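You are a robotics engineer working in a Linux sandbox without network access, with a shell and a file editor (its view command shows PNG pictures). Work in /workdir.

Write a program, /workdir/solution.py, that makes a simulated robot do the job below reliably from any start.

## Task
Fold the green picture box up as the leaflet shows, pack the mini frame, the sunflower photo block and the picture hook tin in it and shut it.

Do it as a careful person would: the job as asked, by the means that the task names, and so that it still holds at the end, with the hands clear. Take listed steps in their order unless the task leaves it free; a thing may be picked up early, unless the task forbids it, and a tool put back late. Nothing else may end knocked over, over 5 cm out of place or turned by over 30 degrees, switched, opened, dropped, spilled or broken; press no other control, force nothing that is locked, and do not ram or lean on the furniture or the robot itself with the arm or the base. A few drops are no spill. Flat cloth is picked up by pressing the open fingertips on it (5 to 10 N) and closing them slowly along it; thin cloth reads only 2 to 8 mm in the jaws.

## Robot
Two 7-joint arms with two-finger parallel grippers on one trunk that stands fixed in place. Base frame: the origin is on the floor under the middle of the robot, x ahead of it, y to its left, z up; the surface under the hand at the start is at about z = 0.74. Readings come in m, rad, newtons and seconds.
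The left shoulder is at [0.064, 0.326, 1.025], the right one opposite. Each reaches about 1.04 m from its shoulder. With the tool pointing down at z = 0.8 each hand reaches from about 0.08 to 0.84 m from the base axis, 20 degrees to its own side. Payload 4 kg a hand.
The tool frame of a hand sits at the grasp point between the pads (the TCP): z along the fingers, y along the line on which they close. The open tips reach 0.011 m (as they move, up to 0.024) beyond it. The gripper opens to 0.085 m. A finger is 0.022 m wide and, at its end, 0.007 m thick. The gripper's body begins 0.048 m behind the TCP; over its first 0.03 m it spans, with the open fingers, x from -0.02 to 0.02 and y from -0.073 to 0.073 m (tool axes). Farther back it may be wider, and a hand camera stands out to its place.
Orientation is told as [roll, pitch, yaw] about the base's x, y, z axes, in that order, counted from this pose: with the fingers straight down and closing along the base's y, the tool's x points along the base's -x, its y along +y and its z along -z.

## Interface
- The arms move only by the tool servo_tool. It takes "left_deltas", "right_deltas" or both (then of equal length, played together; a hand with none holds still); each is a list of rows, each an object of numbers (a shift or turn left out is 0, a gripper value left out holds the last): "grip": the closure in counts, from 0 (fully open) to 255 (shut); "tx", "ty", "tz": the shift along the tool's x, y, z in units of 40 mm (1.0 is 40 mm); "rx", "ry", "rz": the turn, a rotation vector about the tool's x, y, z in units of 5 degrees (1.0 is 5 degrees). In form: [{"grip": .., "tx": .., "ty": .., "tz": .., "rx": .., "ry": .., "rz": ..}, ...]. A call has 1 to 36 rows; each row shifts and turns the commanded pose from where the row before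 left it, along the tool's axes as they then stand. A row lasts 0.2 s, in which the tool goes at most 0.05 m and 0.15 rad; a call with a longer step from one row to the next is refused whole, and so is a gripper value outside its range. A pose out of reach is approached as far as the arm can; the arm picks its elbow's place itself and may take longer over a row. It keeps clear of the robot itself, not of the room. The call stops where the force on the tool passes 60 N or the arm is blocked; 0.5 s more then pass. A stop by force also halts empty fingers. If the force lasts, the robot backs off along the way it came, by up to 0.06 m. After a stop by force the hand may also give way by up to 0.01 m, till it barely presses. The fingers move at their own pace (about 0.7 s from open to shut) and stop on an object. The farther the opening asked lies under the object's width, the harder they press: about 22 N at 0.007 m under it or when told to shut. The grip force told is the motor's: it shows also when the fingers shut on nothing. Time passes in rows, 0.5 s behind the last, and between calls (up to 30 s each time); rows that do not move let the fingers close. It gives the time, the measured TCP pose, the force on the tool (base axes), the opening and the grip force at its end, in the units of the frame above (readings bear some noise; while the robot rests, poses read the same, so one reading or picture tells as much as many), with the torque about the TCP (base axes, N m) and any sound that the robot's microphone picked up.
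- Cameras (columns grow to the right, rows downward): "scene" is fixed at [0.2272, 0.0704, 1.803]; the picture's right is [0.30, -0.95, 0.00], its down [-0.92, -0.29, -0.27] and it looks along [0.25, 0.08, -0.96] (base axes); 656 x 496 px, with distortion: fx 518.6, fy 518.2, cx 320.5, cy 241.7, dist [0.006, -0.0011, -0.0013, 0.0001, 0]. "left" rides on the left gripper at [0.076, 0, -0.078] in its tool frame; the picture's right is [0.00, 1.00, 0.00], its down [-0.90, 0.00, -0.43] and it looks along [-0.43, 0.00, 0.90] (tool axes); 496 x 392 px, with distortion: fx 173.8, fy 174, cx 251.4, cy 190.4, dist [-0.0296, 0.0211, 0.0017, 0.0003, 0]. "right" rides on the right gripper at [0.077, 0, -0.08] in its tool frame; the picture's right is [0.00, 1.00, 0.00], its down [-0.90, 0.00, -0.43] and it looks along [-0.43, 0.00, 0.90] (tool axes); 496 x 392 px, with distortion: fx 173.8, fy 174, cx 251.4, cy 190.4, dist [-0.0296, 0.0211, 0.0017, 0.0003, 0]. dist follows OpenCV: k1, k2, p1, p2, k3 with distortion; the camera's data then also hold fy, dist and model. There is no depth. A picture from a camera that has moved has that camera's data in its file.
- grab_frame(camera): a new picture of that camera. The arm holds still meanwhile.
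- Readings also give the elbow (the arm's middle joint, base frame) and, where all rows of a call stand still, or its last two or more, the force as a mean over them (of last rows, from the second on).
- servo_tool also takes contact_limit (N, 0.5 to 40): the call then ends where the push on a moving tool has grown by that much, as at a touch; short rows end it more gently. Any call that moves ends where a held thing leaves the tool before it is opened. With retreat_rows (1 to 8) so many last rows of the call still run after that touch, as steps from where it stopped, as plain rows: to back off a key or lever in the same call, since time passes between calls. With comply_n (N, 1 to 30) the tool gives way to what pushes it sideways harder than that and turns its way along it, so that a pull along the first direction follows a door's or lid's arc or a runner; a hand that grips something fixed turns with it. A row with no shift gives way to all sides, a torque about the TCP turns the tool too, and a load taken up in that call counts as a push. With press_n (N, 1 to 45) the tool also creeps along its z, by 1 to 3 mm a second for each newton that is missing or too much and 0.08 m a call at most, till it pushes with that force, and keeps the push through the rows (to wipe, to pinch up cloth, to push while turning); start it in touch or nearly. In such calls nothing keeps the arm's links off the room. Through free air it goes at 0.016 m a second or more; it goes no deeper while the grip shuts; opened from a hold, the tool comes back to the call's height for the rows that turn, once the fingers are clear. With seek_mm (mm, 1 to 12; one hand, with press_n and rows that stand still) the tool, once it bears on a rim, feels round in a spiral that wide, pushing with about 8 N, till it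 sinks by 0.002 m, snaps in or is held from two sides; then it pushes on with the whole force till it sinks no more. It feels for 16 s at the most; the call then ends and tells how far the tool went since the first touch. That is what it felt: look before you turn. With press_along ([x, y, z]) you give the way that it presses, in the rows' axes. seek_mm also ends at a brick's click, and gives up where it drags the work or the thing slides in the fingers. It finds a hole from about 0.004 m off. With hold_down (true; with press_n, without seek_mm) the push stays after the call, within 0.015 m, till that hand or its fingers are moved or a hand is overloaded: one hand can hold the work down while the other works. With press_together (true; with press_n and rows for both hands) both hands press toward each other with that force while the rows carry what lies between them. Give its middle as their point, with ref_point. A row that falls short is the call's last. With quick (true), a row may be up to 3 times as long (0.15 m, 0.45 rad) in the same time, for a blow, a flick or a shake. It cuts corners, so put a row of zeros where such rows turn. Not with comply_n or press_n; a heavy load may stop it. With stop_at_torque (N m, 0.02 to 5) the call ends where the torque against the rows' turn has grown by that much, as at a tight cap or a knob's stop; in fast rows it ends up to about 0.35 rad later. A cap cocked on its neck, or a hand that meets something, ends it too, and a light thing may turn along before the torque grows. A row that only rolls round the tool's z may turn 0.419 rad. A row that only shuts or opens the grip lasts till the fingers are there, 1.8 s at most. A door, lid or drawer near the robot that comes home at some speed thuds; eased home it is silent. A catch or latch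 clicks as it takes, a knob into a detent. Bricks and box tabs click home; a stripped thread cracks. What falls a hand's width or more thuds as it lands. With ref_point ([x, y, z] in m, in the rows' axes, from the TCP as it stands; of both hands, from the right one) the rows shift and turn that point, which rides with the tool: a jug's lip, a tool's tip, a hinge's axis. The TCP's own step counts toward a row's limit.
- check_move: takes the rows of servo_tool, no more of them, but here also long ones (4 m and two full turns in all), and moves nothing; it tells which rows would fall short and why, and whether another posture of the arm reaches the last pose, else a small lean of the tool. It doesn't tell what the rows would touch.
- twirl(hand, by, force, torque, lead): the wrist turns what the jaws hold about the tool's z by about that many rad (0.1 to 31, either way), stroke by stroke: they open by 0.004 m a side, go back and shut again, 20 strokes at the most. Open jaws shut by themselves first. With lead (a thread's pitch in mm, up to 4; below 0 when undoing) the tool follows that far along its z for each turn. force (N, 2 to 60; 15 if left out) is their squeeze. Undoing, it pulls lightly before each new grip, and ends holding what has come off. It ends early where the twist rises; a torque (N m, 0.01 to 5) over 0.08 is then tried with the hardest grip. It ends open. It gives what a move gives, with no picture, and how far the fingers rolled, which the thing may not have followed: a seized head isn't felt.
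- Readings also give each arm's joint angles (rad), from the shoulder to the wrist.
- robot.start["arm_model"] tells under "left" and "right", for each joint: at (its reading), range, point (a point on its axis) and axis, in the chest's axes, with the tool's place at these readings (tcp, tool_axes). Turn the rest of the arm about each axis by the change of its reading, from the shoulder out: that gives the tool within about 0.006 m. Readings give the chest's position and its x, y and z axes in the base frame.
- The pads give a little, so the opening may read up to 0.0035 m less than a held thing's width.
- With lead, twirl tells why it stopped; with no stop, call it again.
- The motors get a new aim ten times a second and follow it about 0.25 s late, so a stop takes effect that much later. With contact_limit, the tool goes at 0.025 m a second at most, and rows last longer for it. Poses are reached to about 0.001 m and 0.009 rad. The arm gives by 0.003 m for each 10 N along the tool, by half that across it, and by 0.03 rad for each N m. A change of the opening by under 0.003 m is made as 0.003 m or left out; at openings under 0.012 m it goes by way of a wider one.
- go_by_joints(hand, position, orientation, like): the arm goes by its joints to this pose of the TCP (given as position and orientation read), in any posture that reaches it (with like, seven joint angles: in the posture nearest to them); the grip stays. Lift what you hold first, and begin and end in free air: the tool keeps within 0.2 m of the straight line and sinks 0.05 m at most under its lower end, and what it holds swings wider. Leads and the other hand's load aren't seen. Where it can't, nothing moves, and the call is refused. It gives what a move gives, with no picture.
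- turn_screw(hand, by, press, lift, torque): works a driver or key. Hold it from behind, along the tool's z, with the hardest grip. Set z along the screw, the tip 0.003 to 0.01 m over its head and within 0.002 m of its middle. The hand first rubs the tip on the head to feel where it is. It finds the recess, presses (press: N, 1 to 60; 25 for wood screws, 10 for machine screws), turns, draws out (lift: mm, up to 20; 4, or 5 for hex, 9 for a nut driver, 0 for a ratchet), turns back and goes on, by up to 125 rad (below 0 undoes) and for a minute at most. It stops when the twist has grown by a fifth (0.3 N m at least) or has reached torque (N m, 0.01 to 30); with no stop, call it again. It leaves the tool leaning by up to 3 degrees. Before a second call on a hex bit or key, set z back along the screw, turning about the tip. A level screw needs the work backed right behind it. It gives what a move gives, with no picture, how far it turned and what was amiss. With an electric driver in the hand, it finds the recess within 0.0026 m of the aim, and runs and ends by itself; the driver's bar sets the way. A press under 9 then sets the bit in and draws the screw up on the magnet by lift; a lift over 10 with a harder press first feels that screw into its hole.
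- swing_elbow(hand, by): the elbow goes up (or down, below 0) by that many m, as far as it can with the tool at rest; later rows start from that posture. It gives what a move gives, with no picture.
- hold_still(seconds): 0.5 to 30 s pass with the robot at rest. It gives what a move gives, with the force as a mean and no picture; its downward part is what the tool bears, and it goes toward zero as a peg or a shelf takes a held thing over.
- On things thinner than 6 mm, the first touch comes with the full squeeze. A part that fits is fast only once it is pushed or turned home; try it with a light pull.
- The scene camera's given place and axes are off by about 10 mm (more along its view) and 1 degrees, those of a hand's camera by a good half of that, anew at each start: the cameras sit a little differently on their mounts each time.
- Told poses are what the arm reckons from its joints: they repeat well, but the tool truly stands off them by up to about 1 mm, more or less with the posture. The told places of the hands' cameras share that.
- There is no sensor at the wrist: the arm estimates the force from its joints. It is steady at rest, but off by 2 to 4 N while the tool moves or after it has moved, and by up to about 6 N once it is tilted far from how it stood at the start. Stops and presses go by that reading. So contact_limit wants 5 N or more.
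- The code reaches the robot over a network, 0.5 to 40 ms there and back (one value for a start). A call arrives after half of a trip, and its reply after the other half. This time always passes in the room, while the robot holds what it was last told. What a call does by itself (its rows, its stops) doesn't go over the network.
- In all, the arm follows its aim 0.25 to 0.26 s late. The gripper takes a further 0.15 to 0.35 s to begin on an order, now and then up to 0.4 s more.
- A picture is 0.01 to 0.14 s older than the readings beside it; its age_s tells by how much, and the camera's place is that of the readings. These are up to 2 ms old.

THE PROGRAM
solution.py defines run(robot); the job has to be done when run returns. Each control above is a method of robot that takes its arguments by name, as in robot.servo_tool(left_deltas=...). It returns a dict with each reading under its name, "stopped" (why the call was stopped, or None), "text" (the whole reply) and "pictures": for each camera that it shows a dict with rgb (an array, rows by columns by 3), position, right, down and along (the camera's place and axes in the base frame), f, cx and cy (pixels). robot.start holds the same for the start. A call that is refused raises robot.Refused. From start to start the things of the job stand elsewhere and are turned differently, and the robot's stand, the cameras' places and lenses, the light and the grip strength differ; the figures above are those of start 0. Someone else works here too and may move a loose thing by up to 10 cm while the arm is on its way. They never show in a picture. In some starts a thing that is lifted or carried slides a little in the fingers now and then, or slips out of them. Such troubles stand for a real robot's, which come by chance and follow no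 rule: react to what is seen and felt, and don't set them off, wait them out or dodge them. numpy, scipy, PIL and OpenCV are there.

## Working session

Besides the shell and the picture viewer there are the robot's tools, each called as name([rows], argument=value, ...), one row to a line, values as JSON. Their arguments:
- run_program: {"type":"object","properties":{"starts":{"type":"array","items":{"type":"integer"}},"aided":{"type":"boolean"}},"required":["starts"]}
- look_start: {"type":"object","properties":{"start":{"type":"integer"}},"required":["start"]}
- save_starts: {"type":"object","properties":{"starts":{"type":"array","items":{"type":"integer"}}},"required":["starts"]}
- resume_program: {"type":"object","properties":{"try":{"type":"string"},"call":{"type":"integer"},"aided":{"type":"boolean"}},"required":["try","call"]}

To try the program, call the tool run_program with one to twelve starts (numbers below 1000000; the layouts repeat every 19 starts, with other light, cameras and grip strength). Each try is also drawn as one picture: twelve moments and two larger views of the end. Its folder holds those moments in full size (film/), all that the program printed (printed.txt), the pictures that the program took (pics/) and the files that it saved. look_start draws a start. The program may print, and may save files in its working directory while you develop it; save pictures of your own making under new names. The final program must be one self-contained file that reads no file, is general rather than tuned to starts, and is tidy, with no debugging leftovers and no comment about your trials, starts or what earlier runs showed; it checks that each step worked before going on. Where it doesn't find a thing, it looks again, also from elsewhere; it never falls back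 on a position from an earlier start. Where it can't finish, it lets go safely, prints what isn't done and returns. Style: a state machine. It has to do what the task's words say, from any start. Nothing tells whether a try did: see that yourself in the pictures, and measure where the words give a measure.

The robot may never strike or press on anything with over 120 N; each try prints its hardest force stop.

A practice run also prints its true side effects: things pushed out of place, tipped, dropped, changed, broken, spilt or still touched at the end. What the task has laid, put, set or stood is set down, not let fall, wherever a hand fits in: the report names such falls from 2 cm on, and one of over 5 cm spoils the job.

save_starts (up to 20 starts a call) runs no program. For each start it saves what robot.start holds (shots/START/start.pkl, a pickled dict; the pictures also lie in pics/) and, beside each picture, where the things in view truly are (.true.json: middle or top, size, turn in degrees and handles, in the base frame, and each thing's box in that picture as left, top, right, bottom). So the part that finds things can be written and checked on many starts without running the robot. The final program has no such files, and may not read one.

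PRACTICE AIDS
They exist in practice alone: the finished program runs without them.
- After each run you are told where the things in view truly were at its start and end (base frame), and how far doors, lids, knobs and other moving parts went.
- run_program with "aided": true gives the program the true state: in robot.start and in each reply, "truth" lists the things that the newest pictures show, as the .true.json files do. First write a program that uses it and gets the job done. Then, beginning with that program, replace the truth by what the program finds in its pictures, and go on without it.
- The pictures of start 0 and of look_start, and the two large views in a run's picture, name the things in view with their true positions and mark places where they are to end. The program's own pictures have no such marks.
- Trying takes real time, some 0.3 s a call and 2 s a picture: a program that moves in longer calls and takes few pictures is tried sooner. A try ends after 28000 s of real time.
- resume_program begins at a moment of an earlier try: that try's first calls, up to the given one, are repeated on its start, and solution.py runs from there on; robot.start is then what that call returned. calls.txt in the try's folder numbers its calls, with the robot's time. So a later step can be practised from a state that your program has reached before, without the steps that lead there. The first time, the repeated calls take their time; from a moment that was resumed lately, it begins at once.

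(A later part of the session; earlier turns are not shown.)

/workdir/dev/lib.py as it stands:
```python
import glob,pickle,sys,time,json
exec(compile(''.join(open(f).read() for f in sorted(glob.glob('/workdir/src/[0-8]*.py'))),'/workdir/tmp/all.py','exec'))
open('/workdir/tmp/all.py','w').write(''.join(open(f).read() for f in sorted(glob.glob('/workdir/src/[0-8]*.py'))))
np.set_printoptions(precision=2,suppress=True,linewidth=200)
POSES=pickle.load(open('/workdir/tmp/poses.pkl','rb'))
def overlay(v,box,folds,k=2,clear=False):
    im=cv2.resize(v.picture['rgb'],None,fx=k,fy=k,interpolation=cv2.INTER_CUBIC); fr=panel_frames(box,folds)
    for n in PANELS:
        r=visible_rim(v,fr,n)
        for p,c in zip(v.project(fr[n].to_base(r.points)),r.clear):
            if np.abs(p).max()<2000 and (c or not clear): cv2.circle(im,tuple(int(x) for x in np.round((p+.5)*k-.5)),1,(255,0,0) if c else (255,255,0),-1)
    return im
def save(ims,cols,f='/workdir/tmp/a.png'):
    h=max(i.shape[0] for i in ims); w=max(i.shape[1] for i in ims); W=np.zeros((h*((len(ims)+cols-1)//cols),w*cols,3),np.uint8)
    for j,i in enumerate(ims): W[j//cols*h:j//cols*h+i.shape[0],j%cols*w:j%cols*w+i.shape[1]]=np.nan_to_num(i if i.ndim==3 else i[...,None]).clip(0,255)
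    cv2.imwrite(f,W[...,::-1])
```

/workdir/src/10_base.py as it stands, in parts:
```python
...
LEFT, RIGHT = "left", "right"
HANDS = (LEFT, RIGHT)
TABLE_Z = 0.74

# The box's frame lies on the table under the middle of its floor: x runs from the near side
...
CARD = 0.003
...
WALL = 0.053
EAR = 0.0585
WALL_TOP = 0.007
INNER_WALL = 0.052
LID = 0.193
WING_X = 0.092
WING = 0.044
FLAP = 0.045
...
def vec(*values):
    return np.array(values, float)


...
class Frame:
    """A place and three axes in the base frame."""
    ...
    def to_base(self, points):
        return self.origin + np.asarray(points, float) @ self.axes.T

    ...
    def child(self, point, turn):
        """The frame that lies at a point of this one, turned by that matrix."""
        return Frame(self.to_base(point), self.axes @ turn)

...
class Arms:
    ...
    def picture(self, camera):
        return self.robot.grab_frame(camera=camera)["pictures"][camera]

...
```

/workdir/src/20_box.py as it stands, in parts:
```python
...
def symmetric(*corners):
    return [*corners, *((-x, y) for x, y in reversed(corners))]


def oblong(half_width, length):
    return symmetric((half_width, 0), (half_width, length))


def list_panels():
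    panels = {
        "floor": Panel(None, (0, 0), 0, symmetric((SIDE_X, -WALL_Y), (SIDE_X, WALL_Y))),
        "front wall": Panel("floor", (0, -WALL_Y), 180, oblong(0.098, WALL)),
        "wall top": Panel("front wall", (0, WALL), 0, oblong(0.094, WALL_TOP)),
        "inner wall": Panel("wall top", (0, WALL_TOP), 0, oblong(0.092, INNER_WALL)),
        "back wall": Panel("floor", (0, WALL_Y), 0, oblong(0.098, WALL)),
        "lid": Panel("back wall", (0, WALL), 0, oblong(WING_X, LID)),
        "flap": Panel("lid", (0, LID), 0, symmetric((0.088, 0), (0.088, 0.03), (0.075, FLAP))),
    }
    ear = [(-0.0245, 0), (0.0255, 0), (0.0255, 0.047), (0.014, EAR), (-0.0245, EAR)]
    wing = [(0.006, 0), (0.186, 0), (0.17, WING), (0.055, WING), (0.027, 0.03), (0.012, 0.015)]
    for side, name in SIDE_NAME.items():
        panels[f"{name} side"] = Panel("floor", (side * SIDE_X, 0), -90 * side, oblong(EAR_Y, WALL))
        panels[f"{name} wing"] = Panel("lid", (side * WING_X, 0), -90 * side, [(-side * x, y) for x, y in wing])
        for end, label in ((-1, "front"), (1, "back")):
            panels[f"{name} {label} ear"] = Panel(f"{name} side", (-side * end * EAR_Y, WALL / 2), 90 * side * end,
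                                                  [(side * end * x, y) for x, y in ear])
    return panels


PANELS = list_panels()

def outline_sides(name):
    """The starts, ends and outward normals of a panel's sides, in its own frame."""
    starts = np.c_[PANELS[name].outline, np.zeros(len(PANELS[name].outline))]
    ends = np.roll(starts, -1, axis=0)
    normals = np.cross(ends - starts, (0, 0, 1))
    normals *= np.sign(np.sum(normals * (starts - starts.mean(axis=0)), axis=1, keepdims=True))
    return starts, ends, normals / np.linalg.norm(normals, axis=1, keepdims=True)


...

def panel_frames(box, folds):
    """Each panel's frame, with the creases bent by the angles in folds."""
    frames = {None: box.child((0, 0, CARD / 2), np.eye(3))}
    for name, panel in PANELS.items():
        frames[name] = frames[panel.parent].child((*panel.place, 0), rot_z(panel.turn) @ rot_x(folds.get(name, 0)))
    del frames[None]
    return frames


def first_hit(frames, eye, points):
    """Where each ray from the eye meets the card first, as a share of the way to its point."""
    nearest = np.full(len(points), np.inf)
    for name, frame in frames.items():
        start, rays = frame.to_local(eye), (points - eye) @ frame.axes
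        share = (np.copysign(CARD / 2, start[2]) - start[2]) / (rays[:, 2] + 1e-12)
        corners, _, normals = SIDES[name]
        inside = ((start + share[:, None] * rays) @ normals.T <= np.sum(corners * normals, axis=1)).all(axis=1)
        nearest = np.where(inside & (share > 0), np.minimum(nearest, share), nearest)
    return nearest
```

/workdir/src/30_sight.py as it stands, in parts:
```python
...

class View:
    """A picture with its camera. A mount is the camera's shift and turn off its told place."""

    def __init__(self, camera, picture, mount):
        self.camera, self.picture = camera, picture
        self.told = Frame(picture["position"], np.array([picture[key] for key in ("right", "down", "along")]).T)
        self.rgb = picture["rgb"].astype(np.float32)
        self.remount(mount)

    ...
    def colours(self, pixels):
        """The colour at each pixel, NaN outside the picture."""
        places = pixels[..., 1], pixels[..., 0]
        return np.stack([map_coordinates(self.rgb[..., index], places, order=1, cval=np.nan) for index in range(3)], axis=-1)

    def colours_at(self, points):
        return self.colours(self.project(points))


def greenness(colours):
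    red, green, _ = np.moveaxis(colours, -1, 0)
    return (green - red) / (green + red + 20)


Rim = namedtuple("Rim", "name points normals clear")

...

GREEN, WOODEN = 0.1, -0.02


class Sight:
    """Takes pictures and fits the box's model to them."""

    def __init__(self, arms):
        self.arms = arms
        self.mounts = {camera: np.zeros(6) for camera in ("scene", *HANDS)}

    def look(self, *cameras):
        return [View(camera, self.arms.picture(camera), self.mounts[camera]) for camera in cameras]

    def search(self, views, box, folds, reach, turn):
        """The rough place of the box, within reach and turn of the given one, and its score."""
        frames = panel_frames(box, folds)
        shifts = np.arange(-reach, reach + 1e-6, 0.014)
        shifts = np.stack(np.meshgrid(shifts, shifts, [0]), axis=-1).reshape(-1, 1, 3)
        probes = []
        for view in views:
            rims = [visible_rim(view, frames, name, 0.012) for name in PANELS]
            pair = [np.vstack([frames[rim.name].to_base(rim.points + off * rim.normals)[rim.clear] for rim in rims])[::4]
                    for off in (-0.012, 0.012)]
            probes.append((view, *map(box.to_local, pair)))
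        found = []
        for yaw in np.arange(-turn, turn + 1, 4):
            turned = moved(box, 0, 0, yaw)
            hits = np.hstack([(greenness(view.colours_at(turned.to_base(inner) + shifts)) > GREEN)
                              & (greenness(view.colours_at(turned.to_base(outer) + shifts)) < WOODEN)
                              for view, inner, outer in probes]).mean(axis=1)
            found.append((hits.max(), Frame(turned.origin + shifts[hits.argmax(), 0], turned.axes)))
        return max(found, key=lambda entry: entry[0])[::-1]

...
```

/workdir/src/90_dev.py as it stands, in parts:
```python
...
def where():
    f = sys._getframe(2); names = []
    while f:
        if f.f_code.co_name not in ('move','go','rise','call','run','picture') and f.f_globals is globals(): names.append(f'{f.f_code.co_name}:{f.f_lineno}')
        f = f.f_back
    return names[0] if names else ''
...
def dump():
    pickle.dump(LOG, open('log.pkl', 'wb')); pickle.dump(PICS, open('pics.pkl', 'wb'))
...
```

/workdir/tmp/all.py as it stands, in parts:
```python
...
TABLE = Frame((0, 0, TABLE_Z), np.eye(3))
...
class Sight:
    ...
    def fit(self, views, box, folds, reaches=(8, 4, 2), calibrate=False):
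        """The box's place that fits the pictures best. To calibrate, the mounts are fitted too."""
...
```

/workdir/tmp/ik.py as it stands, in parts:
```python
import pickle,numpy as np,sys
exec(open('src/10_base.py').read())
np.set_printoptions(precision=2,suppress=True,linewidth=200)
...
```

View /workdir/tmp/a.png

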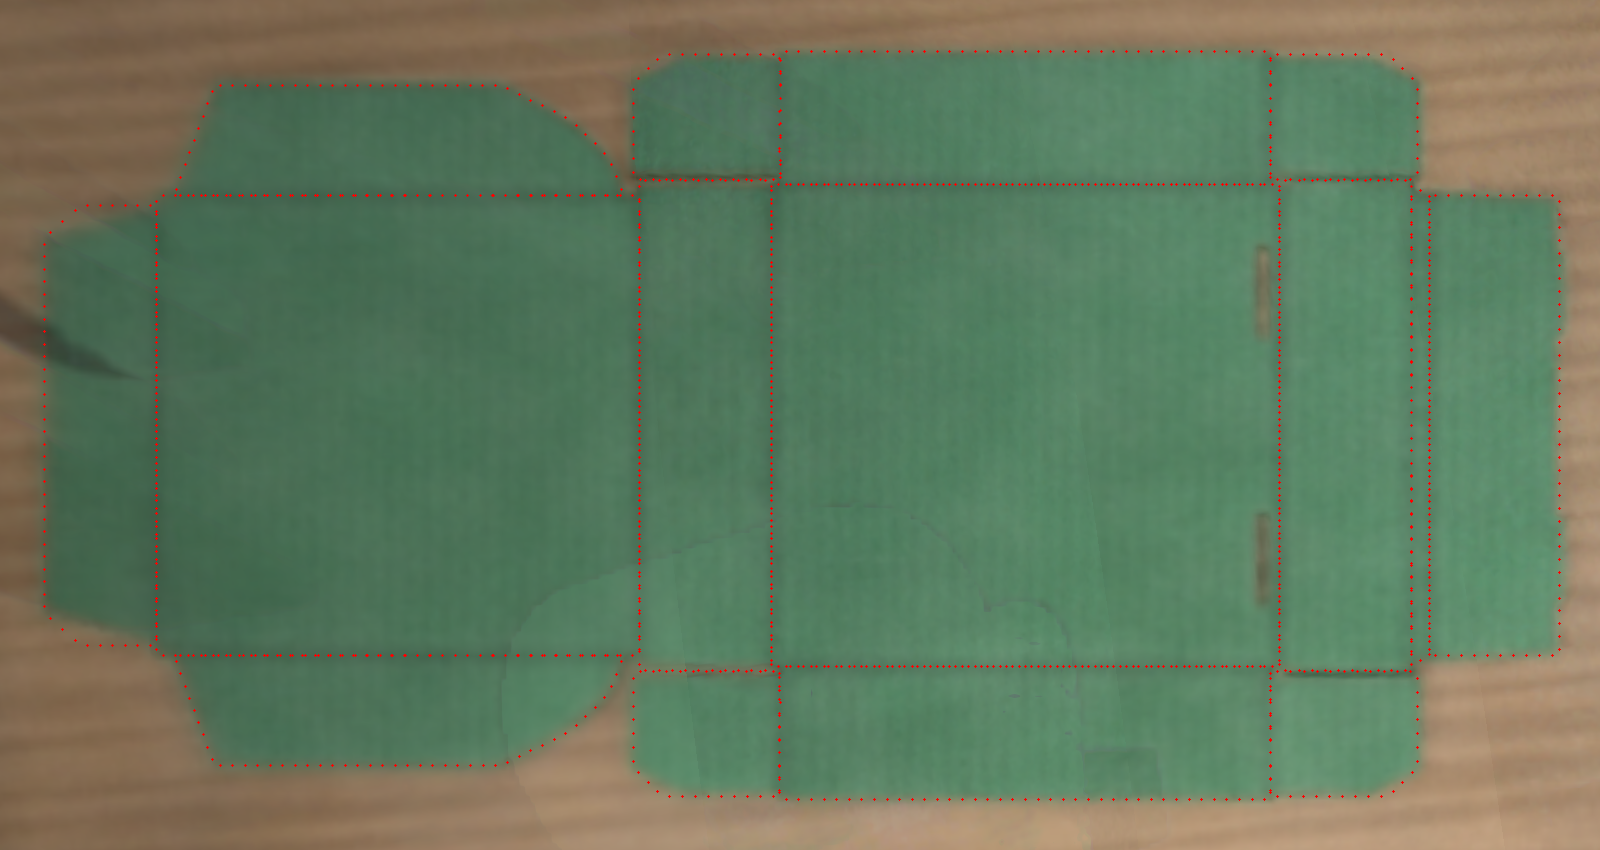

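```bash
cd /workdir && python3 - <<'E'
s=open('src/10_base.py').read()
s=s.replace("EAR = 0.0585","EAR = 0.06").replace("WING = 0.044","WING = 0.045").replace("INNER_WALL = 0.052","INNER_WALL = 0.051")
open('src/10_base.py','w').write(s)
s=open('src/20_box.py').read()
s=s.replace("symmetric((0.088, 0), (0.088, 0.03), (0.075, FLAP))","symmetric((0.088, 0), (0.085, 0.02), (0.075, FLAP))")
s=s.replace("[(-0.0245, 0), (0.0255, 0), (0.0255, 0.047), (0.014, EAR), (-0.0245, EAR)]","[(-0.0235, 0), (0.025, 0), (0.025, 0.04), (0.016, EAR), (-0.0235, EAR)]")
s=s.replace("oblong(0.092, INNER_WALL)","symmetric((0.0923, 0), (0.0923, INNER_WALL), *tab)")
s=s.replace("def list_panels():\n","def list_panels():\n    tab = (0.072, INNER_WALL), (0.071, INNER_WALL + CARD), (0.038, INNER_WALL + CARD), (0.037, INNER_WALL)\n")
a=s.index("def outline_sides"); b=s.index("def panel_frames")
s=s[:a]+'''def sides_of(outline):
    """The starts, ends and outward normals of an outline's sides."""
    starts = np.c_[outline, np.zeros(len(outline))]
    ends = np.roll(starts, -1, axis=0)
    normals = np.cross(ends - starts, np.cross(starts, ends).sum(axis=0))
    return starts, ends, normals / np.linalg.norm(normals, axis=1, keepdims=True)


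def points_on(outline, spacing=0.005):
    """Points along an outline, and the outward normal at each."""
    points, normals = [], []
    for start, end, normal in zip(*sides_of(outline)):
        count = int(np.linalg.norm(end - start) / spacing)
        points += [start + (end - start) * (index + 0.5) / count for index in range(count)]
        normals += [normal] * count
    return np.array(points), np.array(normals)


RIMS = {name: points_on(panel.outline) for name, panel in PANELS.items()}
HULLS = {name: sides_of(cv2.convexHull(np.float32(panel.outline))[:, 0]) for name, panel in PANELS.items()}


'''+s[b:].replace("SIDES[name]","HULLS[name]")
open('src/20_box.py','w').write(s)
s=open('src/30_sight.py').read()
s=s.replace('''        places = pixels[..., 1], pixels[..., 0]
        return np.stack([map_coordinates(self.rgb[..., index], places, order=1, cval=np.nan) for index in range(3)], axis=-1)
''','''        if not pixels.size:
            return np.zeros((*pixels.shape[:-1], 3))
        rows = np.float32(pixels).reshape(len(pixels), -1, 2)
        return cv2.remap(self.rgb, rows, None, cv2.INTER_LINEAR, borderValue=(np.nan,) * 3).reshape(*pixels.shape[:-1], 3)
''')
s=s.replace("[rim.clear] for rim in rims])[::4]","[rim.clear] for rim in rims])[::6]")
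open('src/30_sight.py','w').write(s)
E
sed -i '/^from scipy.ndimage/d' src/10_base.py; python3 tmp/cal.py | awk 'NR<7 || ($(NF-1)>0.3 || $(NF-1)<-0.3)'
```

```text
1 0.43 3.2s 5.8s 2005 2022 rms 0.32 err [-0.8  -0.39] -0.01 [ -4.25   2.5  -16.72 -19.15   5.93 -10.8 ] [ 4.3  -0.57  2.1  10.6   2.54  2.16] [-1.57 -3.73 -2.52 -0.27 -9.71 -3.3 ]
2 0.48 3.1s 7.1s 2053 2112 rms 0.4 err [-0.39 -1.25] -0.07 [  5.06   0.94  -5.77  11.16 -14.92 -19.8 ] [ 0.19  4.69 16.48 -2.17 -2.75  8.6 ] [ 3.61  2.28  4.5  11.47  7.68 -1.26]
3 0.56 2.1s 5.9s 1830 1868 rms 0.37 err [ 0.49 -1.12] -0.17 [ 2.26  3.61 10.58  6.64 -3.37  2.57] [ -3.03   6.19   3.82  -5.97 -11.04  -0.71] [ -1.97  -3.91  -6.9  -11.59 -10.09   6.01]
4 0.60 2.1s 5.5s 1943 1975 rms 0.33 err [-0.2   1.31] 0.2 [-3.73  2.35  3.08  8.9  10.58 -7.6 ] [  3.33   4.39 -11.09   4.79   2.78  -9.78] [-3.53 -0.64  0.74 10.09 -3.76  3.6 ]
5 0.46 1.8s 5.5s 1864 1907 rms 0.35 err [0.53 0.47] -0.03 [  4.95  20.63 -32.75  26.35  -7.1   16.26] [ 1.93  0.19 -2.82 -5.33  3.86  1.88] [-4.81 -4.08 -6.56 -1.09  3.12  0.5 ]
6 0.62 1.9s 5.5s 2067 2096 rms 0.34 err [ 0.75 -0.75] -0.14 [  6.93  -0.22   1.2    8.15   1.6  -15.21] [ -1.71  -4.21  -2.58 -14.82  -8.74   8.02] [-1.58 -1.4  -6.35  4.55 -6.76  4.55]
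back wall [0.0, 1.0] 20 0.89 0.55
lid [1.0, 0.0] 28 0.65 0.85
near wing [-0.47, 0.88] 154 -0.45 0.51
near back ear [-0.91, 0.41] 120 -0.56 0.46
far wing [0.47, 0.88] 121 -0.46 0.48
far back ear [1.0, 0.0] 193 -0.45 0.42
far back ear [0.91, 0.41] 74 -0.56 0.46
lid [-1.0, 0.0] 47 0.95 0.92
flap [-0.93, 0.37] 68 -1.22 0.93
flap [-0.99, 0.15] 75 -1.42 0.84
front wall [0.0, 1.0] 32 1.05 0.49
wall top [1.0, 0.0] 21 -0.32 0.35
lid [0.0, 1.0] 17 1.0 0.3
near wing [0.94, 0.34] 98 0.47 0.7
near front ear [0.91, 0.41] 112 -0.56 0.44
far side [1.0, 0.0] 6 1.07 0.55
wall top [-1.0, 0.0] 16 -0.41 0.45
far front ear [-1.0, 0.0] 174 -0.45 0.36
far front ear [-0.91, 0.41] 71 -0.89 0.41
far front ear [1.0, 0.0] 3 -0.45 0.31
flap [0.99, 0.15] 28 -1.29 0.92
flap [0.93, 0.37] 24 -1.09 0.81
near back ear [1.0, 0.0] 1 -1.26 0.0
```

```bash
cd /workdir && sed -i 's/symmetric((0.088, 0), (0.085, 0.02), (0.075, FLAP))/symmetric((0.088, 0), (0.075, FLAP))/; s/(0.025, 0), (0.025, 0.04), (0.016, EAR)/(0.0247, 0), (0.0247, 0.04), (0.015, EAR)/' src/20_box.py && cat >> dev/lib.py <<'E'
import os
def calibrated(d,n=9):
    P=pickle.load(open(d+'/pics.pkl','rb')); S=Sight(None); f='/workdir/tmp/cal_'+os.path.basename(d)+'.pkl'
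    if not os.path.exists(f):
        V=[View(p[1],p[3],np.zeros(6)) for p in P[:n]]
        b,sc=S.search(V[:3],TABLE.child((0.55,0.15,0),np.eye(3)),{},0.28,60); b,_=S.fit(V,b,{},(16,8,4,2),True)
        pickle.dump((S.mounts,b.origin,b.axes),open(f,'wb'))
    S.mounts,o,a=pickle.load(open(f,'rb'))
    return S,Frame(o,a),[View(p[1],p[3],S.mounts[p[1]]) for p in P],P
E
cat > tmp/room.py <<'E'
exec(open('dev/lib.py').read())
ims=[]
for d in sorted(glob.glob('runs/053_*')):
    S,b,V,P=calibrated(d)
    Y,X=np.meshgrid(np.arange(.9,-.5,-.003),np.arange(1.0,.15,-.003)); G=np.stack([X,Y,0*X+.74],-1)
    C=np.array([v.colours_at(G) for v in V])
    ims.append(C[0]); 
    C[C.max(-1)<62]=np.nan
    ims.append(np.nanmedian(C,0))
    w=(C[...,0]-C[...,2])/(C[...,0]+C[...,2]+20)
    ims.append(np.nanmax(w,0)*700+40)
save(ims,3)
E
python3 tmp/room.py 2>/dev/null
```

```text
(no output)
```

View /workdir/tmp/a.png

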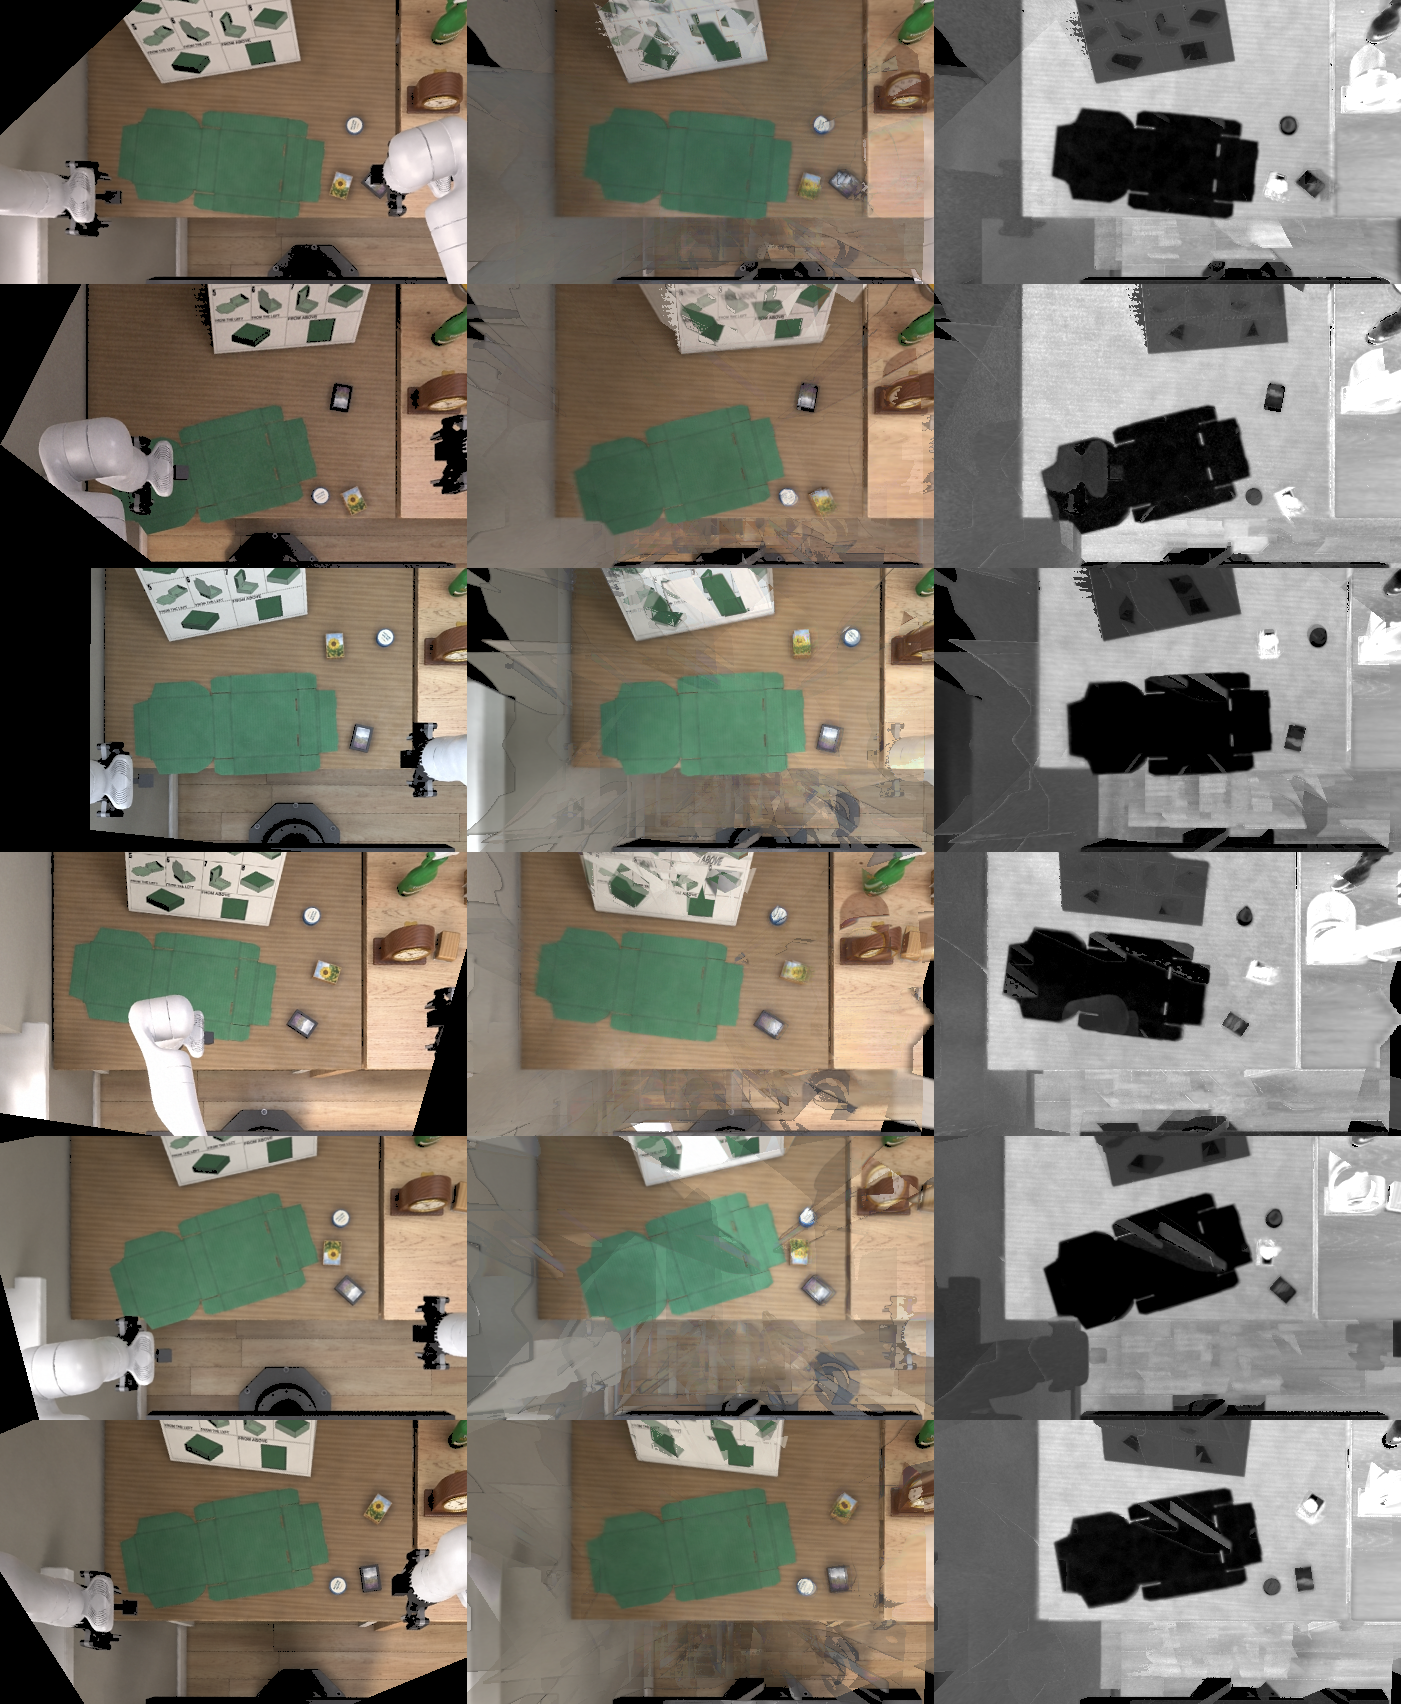

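```bash
cd /workdir && python3 - <<'E'
s=open('src/30_sight.py').read()
s=s.replace('''    def __init__(self, camera, picture, mount):''','''    def __init__(self, camera, picture, mount, balance):''')
s=s.replace('''        self.rgb = picture["rgb"].astype(np.float32)''','''        self.rgb = np.float32(picture["rgb"] * balance)''')
s=s.replace('''        self.mounts = {camera: np.zeros(6) for camera in ("scene", *HANDS)}

    def look(self, *cameras):
        return [View(camera, self.arms.picture(camera), self.mounts[camera]) for camera in cameras]
''','''        self.mounts = {camera: np.zeros(6) for camera in CAMERAS}
        self.balances = {camera: np.ones(3) for camera in CAMERAS}

    def view(self, camera, picture):
        return View(camera, picture, self.mounts[camera], self.balances[camera])

    def look(self, *cameras):
        return [self.view(camera, self.arms.picture(camera)) for camera in cameras]

    def balance(self, views, blank):
        """Takes each camera's colour cast out, by the wood round the flat box."""
        ring = blank.to_base([(x, y, 0) for x in (-0.16, 0.16) for y in np.arange(-0.2, 0.4, 0.005)]
                             + [(x, y, 0) for y in (-0.225, 0.4) for x in np.arange(-0.15, 0.15, 0.005)])
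        for camera in CAMERAS:
            colours = np.vstack([view.colours_at(ring) for view in views if view.camera == camera])
            wood = colours[greenness(colours) < 2 * WOODEN]
            if len(wood) > 20:
                self.balances[camera] *= WOOD / np.median(wood / wood.mean(axis=1, keepdims=True), axis=0)
        return [self.view(view.camera, view.picture) for view in views]
''')
s=s.replace('''GREEN, WOODEN = 0.1, -0.02

''','')
s=s.replace('''class View:''','''GREEN, WOODEN = 0.1, -0.02
WOOD = vec(1.26, 0.98, 0.76)


class View:''')
s=s.replace('''Rim = namedtuple''','''def tint(colours):
    """How much redder and how much yellower than the table's wood the colours are."""
    red, green, blue = np.moveaxis(colours / WOOD, -1, 0)
    return (red - green) / (red + green + 10), (green - blue) / (green + blue + 10)


Rim = namedtuple''')
open('src/30_sight.py','w').write(s)
s=open('src/10_base.py').read()
s=s.replace('HANDS = (LEFT, RIGHT)\n','HANDS = (LEFT, RIGHT)\nCAMERAS = ("scene", LEFT, RIGHT)\n')
open('src/10_base.py','w').write(s)
s=open('dev/lib.py').read()
s=s.replace("V=[View(p[1],p[3],np.zeros(6)) for p in P[:n]]","V=[S.view(p[1],p[3]) for p in P[:n]]")
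s=s.replace("    return S,Frame(o,a),[View(p[1],p[3],S.mounts[p[1]]) for p in P],P","    S.balance([S.view(p[1],p[3]) for p in P[:n]],Frame(o,a))\n    return S,Frame(o,a),[S.view(p[1],p[3]) for p in P],P")
open('dev/lib.py','w').write(s)
E
cat > src/35_room.py <<'E'

class Room:
    """A map of the table: its front edge, and the distance to the tall and the low things on it."""

    CELL = 0.004
    CORNER = vec(0.16, -0.6)
    GRID = np.stack(np.meshgrid(np.arange(CORNER[0], 1.05, CELL), np.arange(CORNER[1], 0.9, CELL), [TABLE_Z],
                                indexing="ij"), axis=-1)[:, :, 0]

    def __init__(self, views, blank):
        colours = np.array([view.colours_at(self.GRID) for view in views])
        card = np.zeros(self.GRID.shape[:2], np.uint8)
        for name, frame in panel_frames(blank, {}).items():
            cv2.fillConvexPoly(card, self.cells(frame.to_base(HULLS[name][0]))[:, ::-1], 1)
        card = cv2.dilate(card, np.ones((5, 5), np.uint8)) > 0
        self.edge = self.find_edge(colours, card, blank)
        wooden = (np.hypot(*tint(colours)) < 0.045).sum(axis=0) > 0.2 * np.isfinite(colours[..., 0]).sum(axis=0)
        taken = np.uint8(~wooden & ~card & (self.GRID[..., 0] > self.edge + 0.01))
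        taken = cv2.morphologyEx(taken, cv2.MORPH_CLOSE, np.ones((3, 3), np.uint8))
        taken = cv2.morphologyEx(taken, cv2.MORPH_OPEN, np.ones((6, 6), np.uint8))
        _, labels, stats, _ = cv2.connectedComponentsWithStats(taken)
        large = stats[labels, cv2.CC_STAT_AREA] * self.CELL ** 2 > 0.008
        tall, low = (taken > 0) & large, (taken > 0) & ~large
        row = self.cells(vec(self.edge + 0.03, 0, 0))[0]
        tall[:row] = tall[row]
        self.tall, self.low = (self.distances(mask) - self.distances(~mask) for mask in (tall, low))

    def cells(self, points):
        cells = np.round((points[..., :2] - self.CORNER) / self.CELL)
        return np.int32(np.clip(cells, 0, np.array(self.GRID.shape[:2]) - 1))

    def distances(self, mask):
        return np.minimum(cv2.distanceTransform(np.uint8(~mask), cv2.DIST_L2, 5) * self.CELL, 1)

    def find_edge(self, colours, card, blank):
        """The edge is the one line in front of the box that all views see in the same place."""
        shades = np.log(np.where(card[..., None], np.nan, colours) + 10)
        steps = (shades[:, 2:] - shades[:, :-2])[:, :, np.abs(self.GRID[0, :, 1] - blank.origin[1] - 0.05) < 0.42]
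        lines = np.nan_to_num(np.minimum(np.linalg.norm(steps, axis=-1), 0.3)).sum(axis=2)
        lines = (lines / (np.isfinite(steps[..., 0]).sum(axis=2) + 20)).mean(axis=0)
        lines -= np.convolve(lines, np.ones(9) / 9, "same")
        x = self.GRID[1:-1, 0, 0]
        self.lines = lines * (x > 0.19) * (x < blank.origin[0] - 0.05)
        return x[np.argmax(lines * (x > 0.19) * (x < blank.origin[0] - 0.05))]

    def clearance(self, distances, points):
        cells = self.cells(points)
        return distances[cells[..., 0], cells[..., 1]]

E
cat > tmp/room.py <<'E'
exec(open('dev/lib.py').read())
ims=[]
for d in sorted(sum((glob.glob(f'runs/{a}*') for a in sys.argv[1:]),[])):
    S,b,V,P=calibrated(d); V=V[:9]; R=Room(V,b)
    l=R.lines.copy(); i=l.argmax(); m=l[i]; l[i-4:i+5]=0
    print(d,round(R.edge,3),round(m,3),round(l.max(),3),*S.balances.values())
    C=np.array([v.colours_at(R.GRID) for v in V]); C[C.max(-1)<62]=np.nan
    im=np.nan_to_num(np.nanmedian(C,0))
    im[(R.tall>0)&(R.tall<.005)]=(255,0,0); im[(R.low>0)&(R.low<.005)]=(0,0,255); im[R.cells(vec(R.edge,0,0))[0],::3]=(255,255,0)
    ims.append(im[::-1,::-1])
save(ims,4)
E
python3 -W ignore tmp/room.py 053
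```

```text
runs/053_start1 0.348 0.086 0.03 [1.01 0.99 1.  ] [1.03 0.99 0.98] [1.08 0.98 0.92]
runs/053_start2 0.3 0.06 0.021 [1.   1.   0.99] [1.03 0.98 0.98] [1.03 0.99 0.97]
runs/053_start3 0.4 0.057 0.037 [1.09 0.97 0.91] [1.06 0.96 0.95] [1.05 0.98 0.96]
runs/053_start4 0.348 0.093 0.034 [1.02 0.98 0.98] [1.04 0.98 0.98] [1.06 0.98 0.94]
runs/053_start5 0.448 0.088 0.037 [1.04 0.98 0.97] [1.09 0.97 0.93] [1.08 0.97 0.93]
runs/053_start6 0.4 0.097 0.039 [1.   0.98 1.03] [1.02 0.97 1.  ] [1.02 0.97 1.  ]
```

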